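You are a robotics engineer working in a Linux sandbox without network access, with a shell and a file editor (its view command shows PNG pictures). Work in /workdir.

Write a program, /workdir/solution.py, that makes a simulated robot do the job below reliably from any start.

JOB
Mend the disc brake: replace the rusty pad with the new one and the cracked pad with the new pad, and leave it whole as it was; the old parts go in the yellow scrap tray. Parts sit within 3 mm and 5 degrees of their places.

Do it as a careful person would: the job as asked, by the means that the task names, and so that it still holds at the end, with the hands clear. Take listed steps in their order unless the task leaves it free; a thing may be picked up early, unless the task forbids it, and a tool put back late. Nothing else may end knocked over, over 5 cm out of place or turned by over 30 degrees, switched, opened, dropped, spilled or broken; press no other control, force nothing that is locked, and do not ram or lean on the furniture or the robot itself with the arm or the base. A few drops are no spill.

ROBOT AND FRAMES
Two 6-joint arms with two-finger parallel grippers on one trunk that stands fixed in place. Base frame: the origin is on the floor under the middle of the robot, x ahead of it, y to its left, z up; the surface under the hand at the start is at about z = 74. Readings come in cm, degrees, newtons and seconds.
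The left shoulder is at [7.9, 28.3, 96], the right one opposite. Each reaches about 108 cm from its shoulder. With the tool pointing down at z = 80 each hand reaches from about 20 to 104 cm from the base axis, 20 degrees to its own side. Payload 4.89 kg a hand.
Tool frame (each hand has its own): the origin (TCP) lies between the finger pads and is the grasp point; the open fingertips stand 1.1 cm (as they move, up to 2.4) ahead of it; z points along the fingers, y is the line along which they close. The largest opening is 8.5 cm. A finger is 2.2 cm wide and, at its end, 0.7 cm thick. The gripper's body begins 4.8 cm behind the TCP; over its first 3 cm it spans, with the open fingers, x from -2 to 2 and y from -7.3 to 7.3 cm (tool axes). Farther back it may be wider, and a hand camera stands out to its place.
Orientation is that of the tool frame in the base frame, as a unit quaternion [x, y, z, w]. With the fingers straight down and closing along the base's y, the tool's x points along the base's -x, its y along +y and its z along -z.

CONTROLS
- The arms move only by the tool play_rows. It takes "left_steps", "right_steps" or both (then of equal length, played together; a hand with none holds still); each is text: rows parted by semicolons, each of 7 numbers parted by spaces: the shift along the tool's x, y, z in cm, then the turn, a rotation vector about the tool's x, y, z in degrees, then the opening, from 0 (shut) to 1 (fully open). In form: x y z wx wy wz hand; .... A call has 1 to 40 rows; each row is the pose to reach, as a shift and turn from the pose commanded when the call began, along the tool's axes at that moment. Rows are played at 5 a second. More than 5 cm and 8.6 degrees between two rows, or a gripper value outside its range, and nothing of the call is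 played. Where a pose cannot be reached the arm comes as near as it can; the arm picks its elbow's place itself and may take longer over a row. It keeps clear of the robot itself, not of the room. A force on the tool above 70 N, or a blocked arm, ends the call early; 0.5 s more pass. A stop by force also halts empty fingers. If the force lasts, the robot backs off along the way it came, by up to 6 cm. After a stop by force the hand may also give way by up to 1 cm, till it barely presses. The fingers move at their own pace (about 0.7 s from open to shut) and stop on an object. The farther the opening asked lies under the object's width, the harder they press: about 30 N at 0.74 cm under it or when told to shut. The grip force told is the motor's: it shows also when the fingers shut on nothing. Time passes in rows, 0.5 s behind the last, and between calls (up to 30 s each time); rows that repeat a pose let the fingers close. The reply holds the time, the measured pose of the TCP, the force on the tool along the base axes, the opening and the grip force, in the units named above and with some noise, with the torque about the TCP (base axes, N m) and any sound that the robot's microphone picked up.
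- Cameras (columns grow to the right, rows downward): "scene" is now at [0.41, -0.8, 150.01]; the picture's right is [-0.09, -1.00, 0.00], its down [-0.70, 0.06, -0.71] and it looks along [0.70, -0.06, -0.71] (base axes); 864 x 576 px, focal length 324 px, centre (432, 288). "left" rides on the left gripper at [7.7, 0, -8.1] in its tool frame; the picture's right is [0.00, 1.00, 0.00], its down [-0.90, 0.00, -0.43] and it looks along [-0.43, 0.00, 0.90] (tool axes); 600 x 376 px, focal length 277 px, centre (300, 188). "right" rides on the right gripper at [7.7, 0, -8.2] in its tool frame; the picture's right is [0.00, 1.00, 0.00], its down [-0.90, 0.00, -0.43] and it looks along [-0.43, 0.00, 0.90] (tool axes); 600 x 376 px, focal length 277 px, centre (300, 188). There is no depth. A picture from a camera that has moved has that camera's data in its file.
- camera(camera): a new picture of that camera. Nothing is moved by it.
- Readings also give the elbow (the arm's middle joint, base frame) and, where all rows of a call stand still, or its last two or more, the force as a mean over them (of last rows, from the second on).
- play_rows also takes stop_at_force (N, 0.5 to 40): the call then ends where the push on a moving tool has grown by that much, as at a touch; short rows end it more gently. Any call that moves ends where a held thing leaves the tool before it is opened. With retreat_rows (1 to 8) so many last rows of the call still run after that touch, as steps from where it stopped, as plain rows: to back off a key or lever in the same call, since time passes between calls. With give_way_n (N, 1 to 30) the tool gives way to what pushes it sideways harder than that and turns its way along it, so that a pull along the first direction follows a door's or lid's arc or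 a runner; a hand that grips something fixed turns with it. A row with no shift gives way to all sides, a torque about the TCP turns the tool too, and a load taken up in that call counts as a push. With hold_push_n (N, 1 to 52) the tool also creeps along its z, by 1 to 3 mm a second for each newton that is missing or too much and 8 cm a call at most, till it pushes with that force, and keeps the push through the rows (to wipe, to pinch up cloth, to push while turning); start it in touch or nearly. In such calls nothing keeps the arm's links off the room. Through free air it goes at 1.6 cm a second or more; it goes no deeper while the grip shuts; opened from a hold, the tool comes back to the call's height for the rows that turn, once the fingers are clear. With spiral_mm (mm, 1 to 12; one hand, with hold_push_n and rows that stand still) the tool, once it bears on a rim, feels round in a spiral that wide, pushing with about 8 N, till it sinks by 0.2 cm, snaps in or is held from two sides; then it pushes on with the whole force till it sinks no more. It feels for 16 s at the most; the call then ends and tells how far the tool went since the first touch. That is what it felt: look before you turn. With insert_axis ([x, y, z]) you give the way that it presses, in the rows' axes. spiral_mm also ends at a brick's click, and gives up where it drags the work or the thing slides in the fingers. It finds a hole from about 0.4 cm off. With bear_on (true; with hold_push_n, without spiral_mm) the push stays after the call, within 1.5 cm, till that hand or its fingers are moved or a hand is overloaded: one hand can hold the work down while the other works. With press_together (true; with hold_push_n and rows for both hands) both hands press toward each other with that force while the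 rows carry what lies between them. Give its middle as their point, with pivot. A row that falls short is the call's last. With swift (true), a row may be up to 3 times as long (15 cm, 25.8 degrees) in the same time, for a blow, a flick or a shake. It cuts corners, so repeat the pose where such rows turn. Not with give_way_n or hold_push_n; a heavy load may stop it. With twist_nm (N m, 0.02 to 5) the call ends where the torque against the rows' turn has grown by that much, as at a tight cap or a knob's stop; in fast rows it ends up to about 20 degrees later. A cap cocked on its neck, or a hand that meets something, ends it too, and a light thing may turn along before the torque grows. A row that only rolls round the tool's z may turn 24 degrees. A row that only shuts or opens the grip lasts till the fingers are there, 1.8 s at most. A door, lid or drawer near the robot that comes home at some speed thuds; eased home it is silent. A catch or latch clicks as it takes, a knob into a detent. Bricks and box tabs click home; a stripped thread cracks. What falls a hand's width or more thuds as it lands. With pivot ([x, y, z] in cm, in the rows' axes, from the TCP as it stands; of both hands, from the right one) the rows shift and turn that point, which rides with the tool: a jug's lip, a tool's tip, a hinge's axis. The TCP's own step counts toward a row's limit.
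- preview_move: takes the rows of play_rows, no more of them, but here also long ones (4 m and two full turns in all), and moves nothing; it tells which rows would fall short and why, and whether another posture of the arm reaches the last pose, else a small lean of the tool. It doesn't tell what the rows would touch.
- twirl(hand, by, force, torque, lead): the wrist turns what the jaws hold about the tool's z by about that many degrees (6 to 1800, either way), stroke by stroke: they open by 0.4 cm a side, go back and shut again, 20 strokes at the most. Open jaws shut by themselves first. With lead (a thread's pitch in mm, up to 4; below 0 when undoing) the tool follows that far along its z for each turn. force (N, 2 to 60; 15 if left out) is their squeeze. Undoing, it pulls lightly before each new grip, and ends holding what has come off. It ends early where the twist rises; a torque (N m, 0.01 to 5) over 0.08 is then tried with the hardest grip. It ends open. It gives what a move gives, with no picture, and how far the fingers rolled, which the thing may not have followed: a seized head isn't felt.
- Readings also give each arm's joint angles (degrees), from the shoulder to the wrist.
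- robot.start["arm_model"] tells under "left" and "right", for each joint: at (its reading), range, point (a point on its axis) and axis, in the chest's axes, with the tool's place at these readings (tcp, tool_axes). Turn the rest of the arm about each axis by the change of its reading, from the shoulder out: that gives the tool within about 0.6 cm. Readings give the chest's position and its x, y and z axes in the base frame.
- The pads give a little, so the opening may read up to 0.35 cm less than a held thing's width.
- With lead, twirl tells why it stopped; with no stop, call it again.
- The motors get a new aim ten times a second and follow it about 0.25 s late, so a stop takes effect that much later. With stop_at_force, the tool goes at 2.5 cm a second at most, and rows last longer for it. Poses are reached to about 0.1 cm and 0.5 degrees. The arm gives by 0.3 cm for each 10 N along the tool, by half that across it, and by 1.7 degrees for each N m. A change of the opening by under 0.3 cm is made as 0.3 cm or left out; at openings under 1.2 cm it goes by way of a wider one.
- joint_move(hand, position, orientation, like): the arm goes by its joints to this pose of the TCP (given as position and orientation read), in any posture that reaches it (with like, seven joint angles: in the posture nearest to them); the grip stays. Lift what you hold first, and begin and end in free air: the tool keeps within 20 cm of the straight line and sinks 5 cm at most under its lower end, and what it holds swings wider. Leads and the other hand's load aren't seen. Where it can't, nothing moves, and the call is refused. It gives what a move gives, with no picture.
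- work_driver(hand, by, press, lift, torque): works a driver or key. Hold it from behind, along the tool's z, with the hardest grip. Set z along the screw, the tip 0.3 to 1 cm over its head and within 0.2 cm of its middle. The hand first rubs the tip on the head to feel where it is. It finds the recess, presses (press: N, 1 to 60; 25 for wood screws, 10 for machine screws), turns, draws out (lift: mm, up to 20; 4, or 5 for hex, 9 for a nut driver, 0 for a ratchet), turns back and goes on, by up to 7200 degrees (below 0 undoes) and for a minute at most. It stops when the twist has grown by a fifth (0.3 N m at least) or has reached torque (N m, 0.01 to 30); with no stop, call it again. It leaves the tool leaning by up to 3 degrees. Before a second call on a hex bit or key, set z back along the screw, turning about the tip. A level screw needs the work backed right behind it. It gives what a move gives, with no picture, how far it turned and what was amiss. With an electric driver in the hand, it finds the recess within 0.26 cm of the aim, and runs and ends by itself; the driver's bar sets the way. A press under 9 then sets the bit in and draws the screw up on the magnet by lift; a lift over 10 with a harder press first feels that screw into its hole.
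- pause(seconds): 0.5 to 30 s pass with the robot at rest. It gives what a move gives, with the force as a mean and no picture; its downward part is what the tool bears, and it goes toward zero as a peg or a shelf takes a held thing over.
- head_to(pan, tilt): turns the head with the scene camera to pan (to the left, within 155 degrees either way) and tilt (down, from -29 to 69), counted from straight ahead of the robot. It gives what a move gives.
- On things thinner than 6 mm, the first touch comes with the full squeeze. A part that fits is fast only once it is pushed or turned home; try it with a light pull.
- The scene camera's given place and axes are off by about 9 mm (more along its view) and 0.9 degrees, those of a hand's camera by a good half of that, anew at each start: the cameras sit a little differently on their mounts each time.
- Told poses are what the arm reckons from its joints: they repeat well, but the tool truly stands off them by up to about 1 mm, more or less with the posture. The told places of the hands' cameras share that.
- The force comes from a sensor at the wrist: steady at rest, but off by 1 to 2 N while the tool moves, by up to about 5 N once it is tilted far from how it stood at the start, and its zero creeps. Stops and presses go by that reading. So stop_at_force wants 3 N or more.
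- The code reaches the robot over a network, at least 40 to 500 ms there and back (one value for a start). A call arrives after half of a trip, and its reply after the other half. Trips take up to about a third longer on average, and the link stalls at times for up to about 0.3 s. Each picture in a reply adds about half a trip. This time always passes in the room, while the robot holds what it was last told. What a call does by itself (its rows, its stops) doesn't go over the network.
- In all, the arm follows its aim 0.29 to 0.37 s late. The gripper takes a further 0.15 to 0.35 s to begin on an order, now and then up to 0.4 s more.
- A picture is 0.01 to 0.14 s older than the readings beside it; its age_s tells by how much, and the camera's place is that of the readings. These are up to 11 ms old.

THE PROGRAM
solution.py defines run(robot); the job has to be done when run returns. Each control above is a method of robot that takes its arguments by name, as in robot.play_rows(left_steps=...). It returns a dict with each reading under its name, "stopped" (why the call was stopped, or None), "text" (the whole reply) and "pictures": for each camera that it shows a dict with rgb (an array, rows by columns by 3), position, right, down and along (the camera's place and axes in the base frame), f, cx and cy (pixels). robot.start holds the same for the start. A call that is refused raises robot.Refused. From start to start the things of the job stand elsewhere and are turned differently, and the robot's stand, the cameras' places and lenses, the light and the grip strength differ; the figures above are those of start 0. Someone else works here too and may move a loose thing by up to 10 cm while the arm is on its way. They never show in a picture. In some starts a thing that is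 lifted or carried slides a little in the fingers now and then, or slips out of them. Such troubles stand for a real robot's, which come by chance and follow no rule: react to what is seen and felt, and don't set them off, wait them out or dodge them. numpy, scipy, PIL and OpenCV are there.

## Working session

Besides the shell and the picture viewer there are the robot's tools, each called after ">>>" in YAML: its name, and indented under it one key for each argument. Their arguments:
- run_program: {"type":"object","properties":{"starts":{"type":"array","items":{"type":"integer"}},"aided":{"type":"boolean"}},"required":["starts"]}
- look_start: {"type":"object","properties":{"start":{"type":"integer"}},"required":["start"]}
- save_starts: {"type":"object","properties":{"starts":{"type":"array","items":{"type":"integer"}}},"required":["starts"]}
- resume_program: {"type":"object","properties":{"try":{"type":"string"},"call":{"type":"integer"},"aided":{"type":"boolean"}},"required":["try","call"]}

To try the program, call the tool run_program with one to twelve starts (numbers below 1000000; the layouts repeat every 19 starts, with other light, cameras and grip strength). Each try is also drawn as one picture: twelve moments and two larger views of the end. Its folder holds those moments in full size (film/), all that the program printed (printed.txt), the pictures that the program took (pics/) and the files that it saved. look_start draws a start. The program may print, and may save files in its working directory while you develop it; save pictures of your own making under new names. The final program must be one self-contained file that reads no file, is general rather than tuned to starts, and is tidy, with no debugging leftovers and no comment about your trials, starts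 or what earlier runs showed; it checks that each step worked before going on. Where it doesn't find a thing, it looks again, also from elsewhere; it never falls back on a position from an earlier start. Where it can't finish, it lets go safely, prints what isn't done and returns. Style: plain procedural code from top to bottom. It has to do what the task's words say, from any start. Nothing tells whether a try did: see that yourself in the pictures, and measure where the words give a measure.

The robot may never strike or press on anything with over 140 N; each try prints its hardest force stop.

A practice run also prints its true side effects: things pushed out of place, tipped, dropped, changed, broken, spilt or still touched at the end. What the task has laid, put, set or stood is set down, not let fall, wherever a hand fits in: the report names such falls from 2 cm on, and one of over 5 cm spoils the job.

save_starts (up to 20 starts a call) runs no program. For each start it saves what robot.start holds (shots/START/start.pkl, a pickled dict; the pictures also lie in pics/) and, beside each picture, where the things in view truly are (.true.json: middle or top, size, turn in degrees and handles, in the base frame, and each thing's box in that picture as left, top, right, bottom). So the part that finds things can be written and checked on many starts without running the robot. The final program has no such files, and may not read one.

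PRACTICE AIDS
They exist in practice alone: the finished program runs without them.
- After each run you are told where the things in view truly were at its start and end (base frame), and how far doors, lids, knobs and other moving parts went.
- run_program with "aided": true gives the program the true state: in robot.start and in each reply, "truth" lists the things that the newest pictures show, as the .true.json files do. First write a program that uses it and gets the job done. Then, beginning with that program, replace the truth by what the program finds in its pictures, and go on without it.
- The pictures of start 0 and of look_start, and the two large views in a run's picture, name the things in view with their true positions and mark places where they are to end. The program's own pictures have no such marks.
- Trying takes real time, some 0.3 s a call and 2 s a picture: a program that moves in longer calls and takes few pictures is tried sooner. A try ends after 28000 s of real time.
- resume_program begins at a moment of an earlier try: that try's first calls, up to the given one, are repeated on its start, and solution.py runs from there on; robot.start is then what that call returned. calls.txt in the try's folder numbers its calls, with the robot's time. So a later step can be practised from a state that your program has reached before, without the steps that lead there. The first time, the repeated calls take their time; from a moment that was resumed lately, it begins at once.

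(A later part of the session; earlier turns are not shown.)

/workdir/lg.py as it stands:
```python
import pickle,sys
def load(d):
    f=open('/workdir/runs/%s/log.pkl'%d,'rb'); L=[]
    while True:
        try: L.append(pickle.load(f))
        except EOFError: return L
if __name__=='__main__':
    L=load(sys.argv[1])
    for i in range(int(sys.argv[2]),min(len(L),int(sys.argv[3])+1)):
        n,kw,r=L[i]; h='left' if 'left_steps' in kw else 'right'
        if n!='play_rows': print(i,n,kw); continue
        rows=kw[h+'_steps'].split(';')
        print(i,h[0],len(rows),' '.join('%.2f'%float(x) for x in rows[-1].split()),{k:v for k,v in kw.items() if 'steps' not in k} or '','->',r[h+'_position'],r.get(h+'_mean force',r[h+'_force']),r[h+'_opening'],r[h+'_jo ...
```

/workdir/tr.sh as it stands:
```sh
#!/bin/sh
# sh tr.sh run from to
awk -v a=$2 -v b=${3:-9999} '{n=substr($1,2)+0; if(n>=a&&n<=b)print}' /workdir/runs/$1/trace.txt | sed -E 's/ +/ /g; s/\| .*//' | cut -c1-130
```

>>> run_program:
  starts: [1,2,3,4,5,6,7,8,9,11]
  aided: true

```text
start 1: the program ran to its end; ended at 303 s after 126 calls; force stops 0; side effects: none; picture: runs/022_start1/film.png
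truly, at the start (base frame, cm): red brake caliper middle [83.8, 12.2, 78.6], turned 111.0 degrees; new pad middle [81.5, 30.4, 78.9], turned 90.0 degrees; new pad middle [81.5, 24.6, 78.9], turned -90.0 degrees; pad spring middle [83.8, 12.2, 83.4], turned -69.0 degrees; pad pin middle [82.2, 10.8, 82.4], turned -69.0 degrees; rusty pad middle [83.3, 13.5, 81.1], turned 111.0 degrees; cracked pad middle [84.3, 10.9, 81.1], turned -69.0 degrees; yellow scrap tray top [85.4, -6.9, 74.4], turned -92.0 degrees
truly, at the end (base frame, cm): red brake caliper middle [84.0, 12.1, 78.6], turned 106.0 degrees; new pad middle [81.5, 30.4, 78.9], turned 90.0 degrees; new pad middle [81.5, 24.6, 78.9], turned -90.0 degrees; pad spring middle [62.9, 17.6, 75.6], turned 105.0 degrees; pad pin middle [69.0, -4.3, 75.9], turned 0.0 degrees; pad pin middle [73.0, -4.4, 75.9], turned 0.0 degrees; rusty pad middle [83.5, 13.4, 81.1], turned 111.0 degrees; cracked pad middle [84.5, 10.8, 81.1], turned -69.0 degrees; yellow scrap tray top [85.4, -6.9, 74.4], turned -92.0 degrees; dowel pin middle [69.0, -46.0, 75.9], turned -90.0 degrees; idler spindle middle [69.0, -50.5, 76.2], turned -90.0 degrees; drive gear middle [74.0, -50.5, 78.2], turned -90.0 degrees; yellow scrap tray middle [85.4, -6.9, 75.5], turned -92.0 degrees; relief spring middle [74.0, -46.0, 75.8], turned -90.0 degrees; brake leaflet middle [108.9, 8.3, 87.3], turned -94.0 degrees
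#126 TROUBLE in remove_spring Dropped a part slipped out of the fingers
#126 ENDED BY a part slipped out of the fingers
#126 end t=303 real 419

start 2: the program ran to its end; ended at 343 s after 124 calls; force stops 0; side effects: none; picture: runs/022_start2/film.png
truly, at the start (base frame, cm): red brake caliper middle [83.8, 13.0, 78.6], turned 69.0 degrees; new pad middle [86.5, 30.4, 78.9], turned 90.0 degrees; new pad middle [86.5, 24.6, 78.9], turned -90.0 degrees; pad spring middle [83.8, 13.0, 83.4], turned -111.0 degrees; pad pin middle [81.7, 13.0, 82.4], turned -111.0 degrees; pad pin middle [85.4, 11.5, 82.4], turned -111.0 degrees; rusty pad middle [84.3, 14.3, 81.1], turned 69.0 degrees; cracked pad middle [83.3, 11.7, 81.1], turned -111.0 degrees; yellow scrap tray top [89.5, -20.6, 74.4], turned -59.0 degrees; yellow scrap tray middle [89.5, -20.6, 75.5], turned -59.0 degrees; dowel pin middle [74.0, -42.0, 75.9], turned -90.0 degrees; relief plunger middle [79.0, -42.0, 75.6], turned -90.0 degrees; dowel pin middle [74.0, -46.0, 75.9], turned -90.0 degrees; relief spring middle [79.0, -46.0, 75.8], turned -90.0 degrees
truly, at the end (base frame, cm): red brake caliper middle [83.9, 12.9, 78.6], turned -115.0 degrees; new pad middle [86.5, 24.6, 78.9], turned -90.0 degrees; pad spring middle [74.3, 27.8, 75.6], turned -94.0 degrees; pad pin middle [74.0, -4.4, 75.9], turned -1.0 degrees; pad pin middle [77.9, -4.2, 75.9], turned 0.0 degrees; rusty pad middle [84.4, 14.2, 81.1], turned 68.0 degrees; cracked pad middle [83.4, 11.6, 81.1], turned -112.0 degrees; yellow scrap tray top [89.5, -20.6, 74.4], turned -59.0 degrees; dowel pin middle [74.0, -46.0, 75.9], turned -90.0 degrees; idler spindle middle [74.0, -50.5, 76.2], turned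 -90.0 degrees; drive gear middle [79.0, -50.5, 78.2], turned -90.0 degrees; relief spring middle [79.0, -46.0, 75.8], turned -90.0 degrees; relief plunger middle [79.0, -42.0, 75.6], turned -90.0 degrees; brake leaflet middle [116.7, 14.5, 87.3], turned -86.0 degrees
#124 TROUBLE in remove_spring Dropped a part slipped out of the fingers
#124 ENDED BY a part slipped out of the fingers
#124 end t=343 real 449

start 3: the program ran to its end; ended at 810 s after 330 calls; force stops 0; side effects: none; picture: runs/022_start3/film.png
truly, at the start (base frame, cm): red brake caliper middle [77.1, -4.9, 78.6], turned 94.0 degrees; new pad middle [81.5, 15.4, 78.9], turned 90.0 degrees; new pad middle [81.5, 9.6, 78.9], turned -90.0 degrees; pad spring middle [77.1, -4.9, 83.4], turned -86.0 degrees; pad pin middle [75.2, -5.8, 82.4], turned -86.0 degrees; pad pin middle [79.2, -5.5, 82.4], turned -86.0 degrees; rusty pad middle [77.0, -3.5, 81.1], turned 94.0 degrees; cracked pad middle [77.2, -6.3, 81.1], turned -86.0 degrees; yellow scrap tray top [75.4, -35.5, 74.4], turned -84.0 degrees; yellow scrap tray middle [75.4, -35.5, 75.5], turned -84.0 degrees
truly, at the end (base frame, cm): red brake caliper middle [77.3, -4.9, 78.6], turned 93.0 degrees; new pad middle [77.2, -3.5, 81.1], turned 94.0 degrees; new pad middle [77.5, -6.2, 81.1], turned -86.0 degrees; pad spring middle [77.2, -4.8, 83.4], turned -86.0 degrees; pad pin middle [75.4, -5.8, 82.4], turned 5.0 degrees; pad pin middle [79.4, -5.5, 82.4], turned 6.0 degrees; rusty pad middle [71.6, -36.0, 75.1], turned 95.0 degrees; cracked pad middle [79.4, -35.8, 75.1], turned 95.0 degrees; yellow scrap tray top [75.4, -35.5, 74.4], turned -84.0 degrees; dowel pin middle [69.0, -57.0, 75.9],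 turned -90.0 degrees; dowel pin middle [69.0, -61.0, 75.9], turned -90.0 degrees; relief plunger middle [74.0, -57.0, 75.6], turned -90.0 degrees; idler spindle middle [69.0, -65.5, 76.2], turned -90.0 degrees; relief spring middle [74.0, -61.0, 75.8], turned -90.0 degrees; yellow scrap tray middle [75.4, -35.5, 75.5], turned -84.0 degrees; drive gear middle [74.0, -65.5, 78.2], turned -90.0 degrees
#330 end t=810 real 1011

start 4: the program ran to its end; ended at 291 s after 119 calls; force stops 0; side effects: bp rig is still touched; bp pin b is still touched; bp scrap is still touched; picture: runs/022_start4/film.png
truly, at the start (base frame, cm): red brake caliper middle [82.6, 3.1, 78.6], turned 96.0 degrees; new pad middle [81.5, 25.4, 78.9], turned 90.0 degrees; new pad middle [81.5, 19.6, 78.9], turned -90.0 degrees; pad spring middle [82.6, 3.1, 83.4], turned -84.0 degrees; pad pin middle [80.6, 2.1, 82.4], turned -84.0 degrees; pad pin middle [84.6, 2.5, 82.4], turned -84.0 degrees; rusty pad middle [82.4, 4.5, 81.1], turned 96.0 degrees; cracked pad middle [82.7, 1.7, 81.1], turned -84.0 degrees; yellow scrap tray top [70.6, -19.9, 74.4], turned -90.0 degrees; yellow scrap tray middle [70.6, -19.9, 75.5], turned -90.0 degrees
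truly, at the end (base frame, cm): red brake caliper middle [82.7, 3.0, 78.6], turned -35.0 degrees; new pad middle [81.5, 25.4, 78.9], turned 90.0 degrees; new pad middle [81.5, 19.6, 78.9], turned -90.0 degrees; pad spring middle [82.7, 3.0, 83.4], turned -84.0 degrees; pad pin middle [69.1, -7.8, 75.9], turned 0.0 degrees; pad pin middle [73.1, -9.5, 77.7], turned -1.0 degrees; rusty pad middle [82.5, 4.4, 81.1], turned 96.0 degrees; cracked pad middle [82.8, 1.6, 81.1], turned -84.0 degrees; yellow scrap tray top [70.6, -19.8, 74.4], turned -90.0 degrees; yellow scrap tray middle [70.6, -19.8, 75.5], turned -90.0 degrees; brake leaflet middle [110.9, 14.1, 87.3], turned -90.0 degrees; pump cover middle [86.0, -48.5, 75.3], turned -90.0 degrees
#119 TROUBLE in lay_pin Trouble the pin misses its groove
#119 ENDED BY the pin misses its groove
#119 end t=291 real 389

start 5: the program ran to its end; ended at 952 s after 337 calls; force stops 0; side effects: none; picture: runs/022_start5/film.png
truly, at the start (base frame, cm): red brake caliper middle [83.4, -0.9, 78.6], turned 112.0 degrees; new pad middle [81.5, 20.4, 78.9], turned 90.0 degrees; new pad middle [81.5, 14.6, 78.9], turned -90.0 degrees; pad spring middle [83.4, -0.9, 83.4], turned -68.0 degrees; pad pin middle [81.8, -2.4, 82.4], turned -68.0 degrees; rusty pad middle [82.9, 0.4, 81.1], turned 112.0 degrees; cracked pad middle [83.9, -2.2, 81.1], turned -68.0 degrees; yellow scrap tray top [73.0, -28.1, 74.4], turned -89.0 degrees; yellow scrap tray middle [73.0, -28.1, 75.5], turned -89.0 degrees; dowel pin middle [69.0, -52.0, 75.9], turned -90.0 degrees; relief plunger middle [74.0, -52.0, 75.6], turned -90.0 degrees
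truly, at the end (base frame, cm): red brake caliper middle [83.6, -0.7, 78.6], turned 116.0 degrees; new pad middle [83.1, 0.6, 81.1], turned 114.0 degrees; new pad middle [84.2, -1.9, 81.1], turned -66.0 degrees; pad spring middle [83.7, -0.7, 83.4], turned -66.0 degrees; pad pin middle [82.1, -2.2, 82.4], turned 24.0 degrees; pad pin middle [85.7, -0.5, 82.4], turned 26.0 degrees; rusty pad middle [69.3, -28.8, 75.1], turned -88.0 degrees; cracked pad middle [76.9, -28.5, 75.1], turned 92.0 degrees; yellow scrap tray top [73.0, -28.1, 74.4], turned -89.0 degrees; dowel pin middle [69.0, -52.0, 75.9], turned -90.0 degrees; dowel pin middle [69.0, -56.0, 75.9], turned -90.0 degrees; idler spindle middle [69.0, -60.5, 76.2], turned -90.0 degrees; relief plunger middle [74.0, -52.0, 75.6], turned -90.0 degrees; relief spring middle [74.0, -56.0, 75.8], turned -90.0 degrees; drive gear middle [74.0, -60.5, 78.2], turned -90.0 degrees; yellow scrap tray middle [73.0, -28.1, 75.5], turned -89.0 degrees
#337 end t=952 real 1181

start 6: the program ran to its end; ended at 768 s after 286 calls; force stops 0; side effects: bp rig is still touched; picture: runs/022_start6/film.png
truly, at the start (base frame, cm): red brake caliper middle [84.4, 11.5, 78.6], turned 71.0 degrees; new pad middle [86.5, 30.4, 78.9], turned 90.0 degrees; new pad middle [86.5, 24.6, 78.9], turned -90.0 degrees; pad spring middle [84.4, 11.5, 83.4], turned -109.0 degrees; pad pin middle [82.3, 11.4, 82.4], turned -109.0 degrees; pad pin middle [86.0, 10.2, 82.4], turned -109.0 degrees; rusty pad middle [84.9, 12.8, 81.1], turned 71.0 degrees; cracked pad middle [84.0, 10.2, 81.1], turned -109.0 degrees; yellow scrap tray top [86.2, -21.8, 74.4], turned -94.0 degrees; dowel pin middle [74.0,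 -42.0, 75.9], turned -90.0 degrees; yellow scrap tray middle [86.2, -21.8, 75.5], turned -94.0 degrees; relief plunger middle [79.0, -42.0, 75.6], turned -90.0 degrees; dowel pin middle [74.0, -46.0, 75.9], turned -90.0 degrees; relief spring middle [79.0, -46.0, 75.8], turned -90.0 degrees; idler spindle middle [74.0, -50.5, 76.2], turned -90.0 degrees
truly, at the end (base frame, cm): red brake caliper middle [85.0, 12.1, 78.6], turned 35.0 degrees; new pad middle [85.4, 13.3, 81.1], turned 74.0 degrees; new pad middle [84.6, 10.8, 81.1], turned -106.0 degrees; pad spring middle [85.1, 12.2, 83.4], turned -106.0 degrees; pad pin middle [73.9, -4.4, 75.9], turned 0.0 degrees; pad pin middle [86.6, 10.6, 82.4], turned -15.0 degrees; rusty pad middle [82.3, -22.0, 75.1], turned 63.0 degrees; cracked pad middle [89.9, -21.6, 75.1], turned -106.0 degrees; yellow scrap tray top [86.2, -21.8, 74.4], turned -94.0 degrees; yellow scrap tray middle [86.2, -21.8, 75.5], turned -94.0 degrees; brake leaflet middle [111.8, 8.4, 87.3], turned -95.0 degrees
#286 TROUBLE in press_pin Trouble the pin doesn't go home
#286 ENDED BY the pin doesn't go home
#286 end t=768 real 894

start 7: the program ran to its end; ended at 412 s after 169 calls; force stops 0; side effects: bp pad l is still touched; picture: runs/022_start7/film.png
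truly, at the start (base frame, cm): red brake caliper middle [85.5, 15.6, 78.6], turned 83.0 degrees; new pad middle [81.5, 35.4, 78.9], turned 90.0 degrees; new pad middle [81.5, 29.6, 78.9], turned -90.0 degrees; pad spring middle [85.5, 15.6, 83.4], turned -97.0 degrees; pad pin middle [83.5, 15.0, 82.4], turned -97.0 degrees; rusty pad middle [85.7, 17.0, 81.1], turned 83.0 degrees; cracked pad middle [85.4, 14.2, 81.1], turned -97.0 degrees; yellow scrap tray top [84.6, -10.0, 74.4], turned -71.0 degrees; dowel pin middle [69.0, -37.0, 75.9], turned -90.0 degrees; yellow scrap tray middle [84.6, -10.0, 75.5], turned -71.0 degrees; relief plunger middle [74.0, -37.0, 75.6], turned -90.0 degrees; dowel pin middle [69.0, -41.0, 75.9], turned -90.0 degrees; relief spring middle [74.0, -41.0, 75.8], turned -90.0 degrees
truly, at the end (base frame, cm): red brake caliper middle [85.7, 15.6, 78.6], turned -81.0 degrees; new pad middle [85.7, 16.5, 87.4], turned 83.0 degrees; new pad middle [81.5, 29.6, 78.9], turned -90.0 degrees; pad spring middle [68.6, 32.3, 75.6], turned -90.0 degrees; pad pin middle [69.0, 0.7, 75.9], turned 0.0 degrees; pad pin middle [73.0, 0.6, 75.9], turned 0.0 degrees; rusty pad middle [85.8, 17.0, 81.2], turned 83.0 degrees; cracked pad middle [81.2, -11.9, 75.1], turned 124.0 degrees; yellow scrap tray top [84.6, -10.0, 74.4], turned -71.0 degrees; brake leaflet middle [111.7, 18.1, 87.3], turned -99.0 degrees; yellow scrap tray middle [84.6, -10.0, 75.5], turned -71.0 degrees; idler spindle middle [69.0, -45.5, 76.2], turned -90.0 degrees; dowel pin middle [69.0, -41.0, 75.9], turned -90.0 degrees; dowel pin middle [69.0, -37.0, 75.9], turned -90.0 degrees; drive gear middle [74.0, -45.5, 78.2], turned -90.0 degrees; relief spring middle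 [74.0, -41.0, 75.8], turned -90.0 degrees
#142   inhand cracked pad [ 0.02 -1.6   0.11] -72.0 30
#169 TROUBLE in fit_pad Trouble the new pad doesn't go down to its seat
#169 ENDED BY the new pad doesn't go down to its seat
#169 end t=412 real 487

start 8: the program ran to its end; ended at 724 s after 285 calls; force stops 0; side effects: bp rig is still touched; picture: runs/022_start8/film.png
truly, at the start (base frame, cm): red brake caliper middle [83.5, -9.6, 78.6], turned 53.0 degrees; new pad middle [81.5, 15.4, 78.9], turned 90.0 degrees; new pad middle [81.5, 9.6, 78.9], turned -90.0 degrees; pad spring middle [83.5, -9.6, 83.4], turned -127.0 degrees; pad pin middle [81.4, -9.0, 82.4], turned -127.0 degrees; pad pin middle [84.6, -11.5, 82.4], turned -127.0 degrees; rusty pad middle [84.3, -8.5, 81.1], turned 53.0 degrees; cracked pad middle [82.7, -10.7, 81.1], turned -127.0 degrees; yellow scrap tray top [85.2, -35.4, 74.4], turned -99.0 degrees; dowel pin middle [69.0, -57.0, 75.9], turned -90.0 degrees; dowel pin middle [69.0, -61.0, 75.9], turned -90.0 degrees; relief plunger middle [74.0, -57.0, 75.6], turned -90.0 degrees; relief spring middle [74.0, -61.0, 75.8], turned -90.0 degrees; idler spindle middle [69.0, -65.5, 76.2], turned -90.0 degrees; drive gear middle [74.0, -65.5, 78.2], turned -90.0 degrees; yellow scrap tray middle [85.2, -35.4, 75.5], turned -99.0 degrees
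truly, at the end (base frame, cm): red brake caliper middle [84.3, -9.3, 78.6], turned -2.0 degrees; new pad middle [85.0, -8.2, 81.1], turned 55.0 degrees; new pad middle [83.5, -10.4, 81.1], turned -125.0 degrees; pad spring middle [84.3, -9.3, 83.4], turned -125.0 degrees; pad pin middle [69.0, -19.3, 75.9], turned 0.0 degrees; pad pin middle [85.5, -11.1, 82.4], turned -35.0 degrees; rusty pad middle [81.3, -34.9, 75.1], turned 73.0 degrees; cracked pad middle [89.2, -35.5, 75.1], turned 65.0 degrees; yellow scrap tray top [85.2, -35.4, 74.4], turned -99.0 degrees; yellow scrap tray middle [85.2, -35.4, 75.5], turned -99.0 degrees; brake leaflet middle [110.8, -2.5, 87.3], turned -91.0 degrees; relief plunger middle [74.0, -57.0, 75.6], turned -90.0 degrees; dowel pin middle [69.0, -57.0, 75.9], turned -90.0 degrees; pump cover middle [86.0, -58.5, 75.3], turned -90.0 degrees; relief spring middle [74.0, -61.0, 75.8], turned -90.0 degrees
#285 TROUBLE in press_pin Trouble the pin doesn't go home
#285 ENDED BY the pin doesn't go home
#285 end t=723 real 898

start 9: the program ran to its end; ended at 444 s after 168 calls; force stops 0; side effects: bp pad l is still touched; picture: runs/022_start9/film.png
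truly, at the start (base frame, cm): red brake caliper middle [85.7, 13.9, 78.6], turned 47.0 degrees; new pad middle [86.5, 35.4, 78.9], turned 90.0 degrees; new pad middle [86.5, 29.6, 78.9], turned -90.0 degrees; pad spring middle [85.7, 13.9, 83.4], turned -133.0 degrees; pad pin middle [83.7, 14.7, 82.4], turned -133.0 degrees; pad pin middle [86.6, 12.0, 82.4], turned -133.0 degrees; rusty pad middle [86.6, 14.9, 81.1], turned 47.0 degrees; cracked pad middle [84.7, 12.9, 81.1], turned -133.0 degrees; yellow scrap tray top [80.3, -16.5, 74.4], turned -76.0 degrees; yellow scrap tray middle [80.3, -16.5, 75.5], turned -76.0 degrees; dowel pin middle [74.0, -37.0, 75.9], turned -90.0 degrees
truly, at the end (base frame, cm): red brake caliper middle [85.8, 13.9, 78.6], turned 41.0 degrees; new pad middle [86.9, 15.1, 85.8], turned 46.0 degrees; new pad middle [86.5, 29.6, 78.9], turned -90.0 degrees; pad spring middle [73.6, 32.4, 75.6], turned -90.0 degrees; pad pin middle [74.0, 0.6, 75.9], turned 0.0 degrees; pad pin middle [78.0, 0.6, 75.9], turned 0.0 degrees; rusty pad middle [76.7, -17.9, 75.1], turned 70.0 degrees; cracked pad middle [84.8, 12.9, 81.1], turned -134.0 degrees; yellow scrap tray top [80.3, -16.5, 74.4], turned -76.0 degrees; brake leaflet middle [114.0, 17.6, 87.3], turned -96.0 degrees; yellow scrap tray middle [80.3, -16.5, 75.5], turned -76.0 degrees; idler spindle middle [74.0, -45.5, 76.2], turned -90.0 degrees; dowel pin middle [74.0, -41.0, 75.9], turned -90.0 degrees; drive gear middle [79.0, -45.5, 78.2], turned -90.0 degrees; relief spring middle [79.0, -41.0, 75.8], turned -90.0 degrees
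#168 TROUBLE in fit_pad Trouble the new pad doesn't go down to its seat
#168 ENDED BY the new pad doesn't go down to its seat
#168 end t=444 real 545

start 11: the program ran to its end; ended at 490 s after 176 calls; force stops 0; side effects: bp pad l is still touched; picture: runs/022_start11/film.png
truly, at the start (base frame, cm): red brake caliper middle [85.0, 5.3, 78.6], turned 105.0 degrees; new pad middle [81.5, 25.4, 78.9], turned 90.0 degrees; new pad middle [81.5, 19.6, 78.9], turned -90.0 degrees; pad spring middle [85.0, 5.3, 83.4], turned -75.0 degrees; pad pin middle [83.3, 4.0, 82.4], turned -75.0 degrees; pad pin middle [87.2, 5.1, 82.4], turned -75.0 degrees; rusty pad middle [84.7, 6.7, 81.1], turned 105.0 degrees; cracked pad middle [85.4, 4.0, 81.1], turned -75.0 degrees; yellow scrap tray top [82.2, -22.4, 74.4], turned -80.0 degrees
truly, at the end (base frame, cm): red brake caliper middle [85.2, 5.2, 78.6], turned 59.0 degrees; new pad middle [84.6, 6.2, 87.4], turned 106.0 degrees; new pad middle [81.5, 19.6, 78.9], turned -90.0 degrees; pad spring middle [68.4, 22.3, 75.6], turned -90.0 degrees; pad pin middle [68.9, -9.4, 75.9], turned 0.0 degrees; pad pin middle [73.0, -9.4, 75.9], turned -1.0 degrees; rusty pad middle [78.4, -23.4, 75.1], turned 115.0 degrees; cracked pad middle [85.5, 3.9, 81.1], turned -75.0 degrees; yellow scrap tray top [82.2, -22.4, 74.4], turned -80.0 degrees; brake leaflet middle [111.2, -5.5, 87.3], turned -86.0 degrees; yellow scrap tray middle [82.2, -22.4, 75.5], turned -80.0 degrees; dowel pin middle [69.0, -47.0, 75.9], turned -90.0 degrees; dowel pin middle [69.0, -51.0, 75.9], turned -90.0 degrees; idler spindle middle [69.0, -55.5, 76.2], turned -90.0 degrees; drive gear middle [74.0, -55.5, 78.2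], turned -90.0 degrees; relief plunger middle [74.0, -47.0, 75.6], turned -90.0 degrees
#176 TROUBLE in fit_pad Trouble the new pad doesn't go down to its seat
#176 ENDED BY the new pad doesn't go down to its seat
#176 end t=489 real 583
```

```bash
cd /workdir; python lg.py 022_start1 121 126 | cut -c1-330; python lg.py 022_start2 119 124 | cut -c1-330; sh tr.sh 022_start9 148 | grep -v refine; sh tr.sh 022_start11 158 | grep -v refine
```

```text
121 l 14 -0.05 -0.01 3.01 -0.09 0.07 0.07 0.33 {'stop_at_force': 6} -> [84.11, 12.01, 85.89] [0.54, -0.03, 0.45] 2.8   
122 l 6 0.00 0.00 0.00 0.00 0.00 0.00 0.00  -> [84.11, 12.01, 85.89] [0.56, -0.02, 0.49] 1.4   
123 l 3 0.00 0.00 -0.00 -0.00 0.00 0.00 0.00  -> [84.11, 12.01, 85.89] [0.5, 0.0, 0.5] 1.4   
124 l 16 -0.01 -0.01 -4.50 -0.00 0.00 0.00 0.00 {'stop_at_force': 14} -> [84.11, 12.02, 90.34] [0.59, 0.01, -0.42] 1.4   
125 l 1 -0.00 -0.00 -0.74 -0.00 0.00 0.00 0.00  -> [84.09, 11.99, 91.08] [0.4, 0.3, -0.5] 1.4   
126 l 9 19.84 -9.04 -0.01 -0.16 0.16 20.68 0.00  -> [71.03, 25.0, 91.13] [0.4, 0.1, -0.2] 0.0  stopped in row 7 (left hand): the held thing left the tool; the commanded pose is now the measured one ['heard: thud']
119 l 6 0.00 0.00 0.00 0.00 0.00 0.00 0.00  -> [83.88, 12.73, 85.87] [0.27, -0.27, -0.17] 1.4   
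120 l 3 -0.00 0.00 -0.00 0.00 0.00 0.00 0.00  -> [83.88, 12.73, 85.87] [0.24, -0.28, -0.15] 1.4   
121 l 16 0.01 -0.00 -4.50 0.00 0.00 0.00 0.00 {'stop_at_force': 14} -> [83.88, 12.78, 90.35] [0.31, -0.19, -1.17] 1.4   
122 l 1 0.00 -0.00 -0.73 0.00 0.00 -0.00 0.00  -> [83.9, 12.79, 91.06] [0.2, 0.3, -1.2] 1.4   
123 l 7 9.77 -15.04 0.03 -0.00 -0.16 -21.28 0.00  -> [73.47, 27.38, 91.15] [0.9, -0.7, -0.9] 1.4   
124 l 7 0.01 0.04 10.08 -0.24 0.08 0.17 0.00  -> [73.53, 27.37, 81.07] [0.63, 0.29, -0.76] 0.0  stopped in row 7 (left hand): the held thing left the tool; the commanded pose is now the measured one 
#152 sight left rack True 
#154 move l [-14.38 15.8 9.9 ] o3.20 F[-0.1 -0.5 0.2] T [ 0.03 -0.04 -0.02] 
#155 grasp l [-14.66 16.17 0.6 ] o1.79 F[-0.2 -0.6 0.2] grip 30
#157 move l [-14.69 16.2 3.62] o1.79 F[-0. 0.1 -2.5] T [-0.03 0.03 0. ] 
#160 inhand new pad [0.04 0.08 0.07] 45.0 0
#160 sight left caliper True 
#162 move l [0.05 1.56 9.06] o1.79 F[-0.5 0.9 2.9] T [-0.08 -0.17 0.01] 
#164 move l [-0.07 1.55 8.94] o1.79 F[-0.2 0.4 -1.7] T [-0.09 -0.07 -0.03] 
#164 enter [-0.07 -0.3 6.45]
#165 move l [-0.01 1.56 8.38] o1.79 F[-0.4 0.2 -1.9] T [-0.04 -0.02 0.01] 
#166 move l [-0.09 1.86 8.4 ] o1.79 F[-0.4 -2.2 -2.3] T [-0.27 -0.12 0.06] 
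#167 move l [-0.14 2. 7.36] o1.79 F[-0.6 0.2 -0.9] T [-0.15 -0.15 0. ] 
#168 move l [-0.13 2.02 7.36] o1.79 F[-0.5 1.1 0.3] T [-0.11 -0.17 -0.01] STOP
#168 TROUBLE in fit_pad Trouble the new pad doesn't go down to its seat
#168 ENDED BY the new pad doesn't go down to its seat
#168 end t=444 real 545
#159 inhand new pad [-0.01 0.04 0.1 ] 105.0 1
#159 sight left caliper True 
#161 move l [0.03 1.53 9.07] o1.79 F[0.2 0.3 2. ] T [-0.06 -0.07 0.06] 
#163 move l [-0.09 1.51 9.05] o1.79 F[-0.1 0.8 2.2] T [-0.11 -0.05 0.07] 
#165 move l [-0.11 1.54 9.05] o1.79 F[0.3 0.1 1.6] T [-0.03 0.01 0.04] 
#167 move l [-0.03 1.48 9.06] o1.79 F[0.7 0.1 1.8] T [-0.04 0.02 0.04] 
#169 move l [-0.02 1.58 9.02] o1.79 F[-0.5 -0. 0.5] T [-0.04 -0.14 0.07] 
#171 move l [-0.01 1.53 9.05] o1.79 F[0.5 0.1 2.5] T [0.02 0.03 0.04] 
#173 move l [0. 1.58 9.05] o1.79 F[0.3 0.8 1.5] T [ 0.06 -0.06 0.03] 
#175 move l [-0.05 1.56 9.06] o1.79 F[ 0.4 0.3 -0.5] T [-0.06 0.01 0.03] 
#175 enter [-0.07 -0.3 6.45]
#176 move l [-0.06 1.58 9.04] o1.79 F[0.5 0.5 0.9] T [-0.07 -0.02 0.04] STOP
#176 TROUBLE in fit_pad Trouble the new pad doesn't go down to its seat
#176 ENDED BY the new pad doesn't go down to its seat
#176 end t=489 real 583
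```

```bash
cd /workdir && python lg.py 022_start6 276 286 | cut -c1-150; python lg.py 022_start8 276 285 | cut -c1-150; sh tr.sh 022_start7 132 142 | grep -v refine; grep -h inhand runs/022_*/trace.txt | sed -E 's/ +/ /g' | cut -d' ' -f3- | sort | awk 'NR%2' | tr '\n' ';'
```

```text
276 r 6 -0.31 0.00 0.17 0.00 -0.00 -0.00 0.00  -> [82.9, 1.55, 83.82] [-6.12, -23.7, -1.1] 0.0   
277 r 6 -0.31 0.00 0.17 -0.00 0.00 0.00 0.00  -> [83.21, 1.83, 83.79] [-0.78, -24.73, -1.03] 0.0   
278 r 6 -0.31 0.00 0.17 -0.00 -0.00 0.00 0.00  -> [83.3, 2.16, 83.77] [-0.57, -25.83, -1.0] 0.0   
279 r 6 -0.31 0.00 0.17 -0.00 0.00 -0.00 0.00  -> [83.41, 2.55, 83.78] [-1.21, -24.46, -1.15] 0.0   
280 r 6 -0.31 0.00 0.17 0.00 -0.00 0.00 0.00  -> [83.55, 2.92, 83.78] [-0.99, -24.84, -1.15] 0.0   
281 r 6 -0.31 0.00 0.17 0.00 -0.00 0.00 0.00  -> [83.67, 3.28, 83.86] [-1.63, -24.2, -1.13] 0.0   
282 r 6 -0.31 0.00 0.17 0.00 -0.00 -0.00 0.00  -> [83.75, 3.58, 83.88] [-1.81, -23.14, -1.15] 0.0   
283 r 6 -0.31 0.00 0.17 0.00 -0.00 -0.00 0.00  -> [83.86, 3.94, 83.84] [-1.67, -23.23, -1.07] 0.0   
284 r 6 -0.31 0.00 0.17 0.00 -0.00 -0.00 0.00  -> [83.98, 4.27, 83.87] [-1.52, -23.14, -1.06] 0.0   
285 r 6 -0.31 0.00 0.17 0.00 -0.00 -0.00 0.00  -> [84.06, 4.63, 83.81] [-1.6, -23.05, -0.79] 0.0   
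286 r 7 3.49 -0.03 -1.95 0.00 -0.00 -0.00 0.00  -> [82.72, 1.67, 83.82] [0.9, -2.3, -0.9] 0.0   
276 r 6 -0.30 0.00 0.17 0.00 -0.00 0.00 0.00  -> [79.33, -18.11, 83.76] [-8.89, -18.17, 1.35] 0.0   
277 r 6 -0.30 0.00 0.17 0.00 -0.00 0.00 0.00  -> [79.53, -17.78, 83.78] [-9.07, -18.06, 0.84] 0.0   
278 r 6 -0.30 0.00 0.17 -0.00 -0.00 0.00 0.00  -> [79.74, -17.51, 83.75] [-9.21, -18.04, 1.13] 0.0   
279 r 6 -0.30 0.00 0.17 -0.00 -0.00 -0.00 0.00  -> [79.95, -17.22, 83.76] [-9.04, -17.61, 1.0] 0.0   
280 r 6 -0.30 0.00 0.17 -0.00 -0.00 -0.00 0.00  -> [80.16, -16.93, 83.76] [-9.16, -15.71, 1.15] 0.0   
281 r 6 -0.30 0.00 0.17 0.00 -0.00 0.00 0.00  -> [80.4, -16.64, 83.72] [-8.87, -14.39, 1.01] 0.0   
282 r 6 -0.30 0.00 0.17 0.00 -0.00 0.00 0.00  -> [80.57, -16.37, 83.75] [-9.6, -14.46, 0.93] 0.0   
283 r 6 -0.30 0.00 0.17 0.00 -0.00 0.00 0.00  -> [80.83, -16.01, 83.82] [-9.5, -14.31, 0.99] 0.0   
284 r 6 -0.30 0.00 0.17 -0.00 -0.00 -0.00 0.00  -> [80.96, -15.82, 83.79] [-12.07, -16.1, 1.45] 0.0   ['heard: snap']
285 r 7 3.48 -0.01 -1.98 -0.00 -0.00 -0.00 0.00  -> [78.78, -18.35, 83.8] [0.2, 0.5, 0.9] 0.0   
#132 sight right caliper True 
#134 sight right caliper True 
#136 move r [ 0. 0.3 12.03] o3.25 F[-0.1 -0.8 1.6] T [-0.18 -0.09 -0.03] 
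#137 grasp r [-0.02 1.8 2.74] o1.73 F[ 0.3 -0.5 1.9] grip 30
#139 move r [ 0.04 1.85 10.26] o1.73 F[ 0.2 -0.6 -0.8] T [-0.15 -0.04 0.02] 
#142 inhand cracked pad [ 0.02 -1.6 0.11] -72.0 30
#142 sight right tray True 
cracked pad [ 0.02 -1.6 0.11] -72.0 30;cracked pad [-0.06 -0.07 -0.01] 91.0 55;cracked pad [0. 0.08 0.06] 85.0 30;new pad [ 0.01 -0.08 0.02] -127.0 0;new pad [ 0.06 -0.21 0.04] -86.0 1;new pad [-0.01 0.04 0.1 ] 105.0 1;new pad [-0.08 0.03 0.11] 94.0 1;new pad [0.03 0.12 0.1 ] 71.0 1;pad pin [ 0. -0.07 0.01] 8.0 90;pad pin [ 0.01 0.05 -0.03] -1.0 90;pad pin [ 0.04 -0.12 -0.03] -179.0 90;pad pin [ 0.06 -0.06 -0.07] -16.0 89;pad pin [ 0.11 -0.01 -0.12] -15.0 89;pad pin [-0.01 -0.13 -0.09] -24.0 90;pad pin [-0.02 -0.02 0. ] 0.0 90;pad pin [-0.02 0.03 -0.12] 4.0 90;pad pin [-0.02 0.1 0.02] 1.0 90;pad pin [-0.03 0.07 -0.12] -16.0 89;pad pin [-0.05 -0.01 0.07] -34.0 90;pad pin [-0.05 -0.07 0.01] 40.0 91;pad pin [-0.15 0.04 0.01] 2.0 90;pad spring [-0. -0.03 0.04] -68.0 0;pad spring [-0.06 -0.1 -0.01] -127.0 0;rusty pad [ 0.08 0.04 -0.02] 80.0 30;rusty pad [-0.05 -0.16 0.07] 104.0 30;rusty pad [0.04 0.14 0.06] -80.0 55;
```

```bash
cd /workdir && ls && wc -l src/*.py && cat mk.sh hooks.py tr.sh
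```

```text
chk1.py
crop.py
dev.py
e1.py
e10.py
e2.py
e3.py
e4.py
e5.py
e6.py
e7.py
e8.py
e9.py
fit0.py
hooks.py
kin.py
lay.py
lg.py
lib0.py
lib1.py
mk.sh
mont.py
pics
reach.py
reach2.py
runs
shots
solution.py
src
start0
summ.py
t1.py
t2.py
t3.py
t4.py
t5.py
t6.py
tools.py
tr.sh
v
x0.npy
   78 src/a_geo.py
   54 src/b_models.py
  167 src/c_see.py
  209 src/d_arm.py
  126 src/e_find.py
  341 src/f_skills.py
   40 src/g_run.py
 1015 total
#!/bin/sh
# sh mk.sh final | sh mk.sh dev [try call] [extra.py]
cd /workdir
cat src/*.py > solution.py
[ "$1" = final ] && exit 0
if [ -n "$2" ] && [ "$2" != - ]; then echo "REPLAY=('/workdir/runs/$2',$3)" >> solution.py; else echo "REPLAY=None" >> solution.py; fi
[ -n "$4" ] && cat $4 >> solution.py
cat hooks.py >> solution.py

# ======================= development hooks (not part of the final program)
import pickle as _pk, os as _os, traceback as _tb, time as _time
np.set_printoptions(suppress=True, linewidth=200, precision=2)
class _Tap:
    def __init__(s, robot, replay):
        s.real=robot; s.Refused=robot.Refused; s.n=0; s.f=open('log.pkl','wb'); s.old=[]; s.truth=None
        if replay:
            f=open(replay[0]+'/log.pkl','rb')
            for _ in range(replay[1]+1): s.old.append(_pk.load(f))
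        s.start=s.old[0][2] if s.old else robot.start
        s.keep('start',{},s.start)
    def keep(s,name,kw,r):
        _pk.dump((name,kw,r),s.f); s.f.flush()
        t=r.get('truth')
        if t: s.truth=t.get('things',t) if isinstance(t,dict) else t
    def __getattr__(s,name):
        def call(**kw):
            s.n+=1
            if s.n<len(s.old):
                if s.old[s.n][0]!=name or s.old[s.n][1]!=kw: _say('!! replay differs',name,s.old[s.n][0],always=True)
                r=s.old[s.n][2]
            else: r=getattr(s.real,name)(**kw)
            s.keep(name,kw,r); return r
        return call
_seen={}
_lines=open('trace.txt','w')
def _say(*a,always=False):
    r=state['robot']; t=' '.join(str(x) for x in ('#%d'%r.n,)+a)
    _lines.write(t+'\n'); _lines.flush()
    if always: print(t)
def _wrap(name,show=None,pre=False):
    f=globals()[name]
    def g(*a,**k):
        if pre: _say('==',name,*[x for x in a if isinstance(x,(str,int,float))],'t=%.0f'%state['reply']['clock'])
        try: r=f(*a,**k)
        except Trouble as e:
            if not getattr(e,'said',0): _say('TROUBLE in',name,type(e).__name__,e,always=True); e.said=1
            raise
        if show: _say(' ',name,show(r,*a,**k))
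        return r
    globals()[name]=g
def _rel(hand):
    h=state['held'][hand]; P=tool(hand)@(h['at'] if h else np.eye(4))
    return '%s %s o%.2f F%s'%(hand[0],(inverse(state['places']['caliper'])@P)[:3,3].round(2),reading(hand,'opening'),load_on(hand,state['places']['caliper'])[0].round(1))
def _true(words):
    return '; '.join('%s %s %s %s'%(x['name'],x.get('centre'),x.get('yaw'),x.get('tilt')) for x in (state['robot'].truth or []) if any(w in x['name'] for w in words))
def _install():
    G=globals()
    for n in STEPS_TRACED:
        if n in G: _wrap(n,pre=True)
    _wrap('scan',lambda r,name,*a:'%s %s'%(name,flat(state['places'][name])))
    _wrap('refine',lambda r,*a:'%s %.2f'%(flat(r[0]),r[1]))
    _wrap('sight',lambda r,v,name:'%s %s %s | %s'%(v['name'],name,r,_true([name[:4]]+(['new'] if name=='rack' else []))))
    _wrap('calibrate',lambda r,vs,p:'%s 0 %s'%(flat(r),state['mount'][vs[0]['name']]))
    _lk=G['look']
    def lk(name):
        v=_lk(name); h=state['held'].get(name); T=state['robot'].truth or []
        if h:
            P=inverse(tool(name)@h['at']); mid={'pin':(0,2.55,0),'pad':(0,-.45,4.3),'spring':(0,0,1.6)}[h['kind']]
            for x in T:
                if 'centre' in x and x['name'].endswith(h['kind']) and np.linalg.norm(apply(P,x['centre'])-mid)<4:
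                    d=apply(P,x['centre'])-mid; _say('  inhand',x['name'],d.round(2),x['yaw'],x['tilt'],always=np.linalg.norm(d)>.35)
        for x in T:
            if x['name'] in ('red brake caliper','yellow scrap tray') and 'centre' in x:
                o=_seen.get(x['name']); _seen[x['name']]=np.array(x['centre'])
                if o is not None and np.linalg.norm(o-x['centre'])>.8: _say('MOVED',x['name'],o,x['centre'],always=True)
        return v
    G['look']=lk
    _wrap('grasp',lambda r,h,*a,**k:_rel(h)+' grip %.0f'%reading(h,'finger_force'))
    _wrap('follow',lambda r,*a,**k:_rel('right'))
    _wrap('lower',lambda r,h,*a,**k:'%.2f'%r)
    _wrap('enter',lambda r,h,*a:'%s'%r[0])
    _wrap('felt',lambda r,h,*a:None)if 0 else None
    _mv=G['move']
    def mv(hand,goal,step=4.0,guard=None,rest=2):
        r=_mv(hand,goal,step,guard,rest)
        if guard or step<.22: _say('    move',_rel(hand),'T',load_on(hand,state['places']['caliper'])[1].round(2),'' if r else 'STOP')
        return r
    G['move']=mv
    if 'EXTRA' in G: EXTRA()
STEPS_TRACED='survey calibrate_hand locate steady pull_pin lay_pin take_pin push_pin press_pin remove_spring refit_spring scrap_pad fit_pad inspect recover'.split()
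_run=run
def run(robot):
    _install(); t=_time.time()
    try: _run(_Tap(robot,REPLAY))
    except Exception as e:
        _say('ENDED BY',_tb.format_exc()[-600:] if not isinstance(e,Trouble) else e,always=True)
    _say('end t=%.0f real %.0f'%(state['reply']['clock'],_time.time()-t),always=True)
#!/bin/sh
# sh tr.sh run from to
awk -v a=$2 -v b=${3:-9999} '{n=substr($1,2)+0; if(n>=a&&n<=b)print}' /workdir/runs/$1/trace.txt | sed -E 's/ +/ /g; s/\| .*//' | cut -c1-130
```

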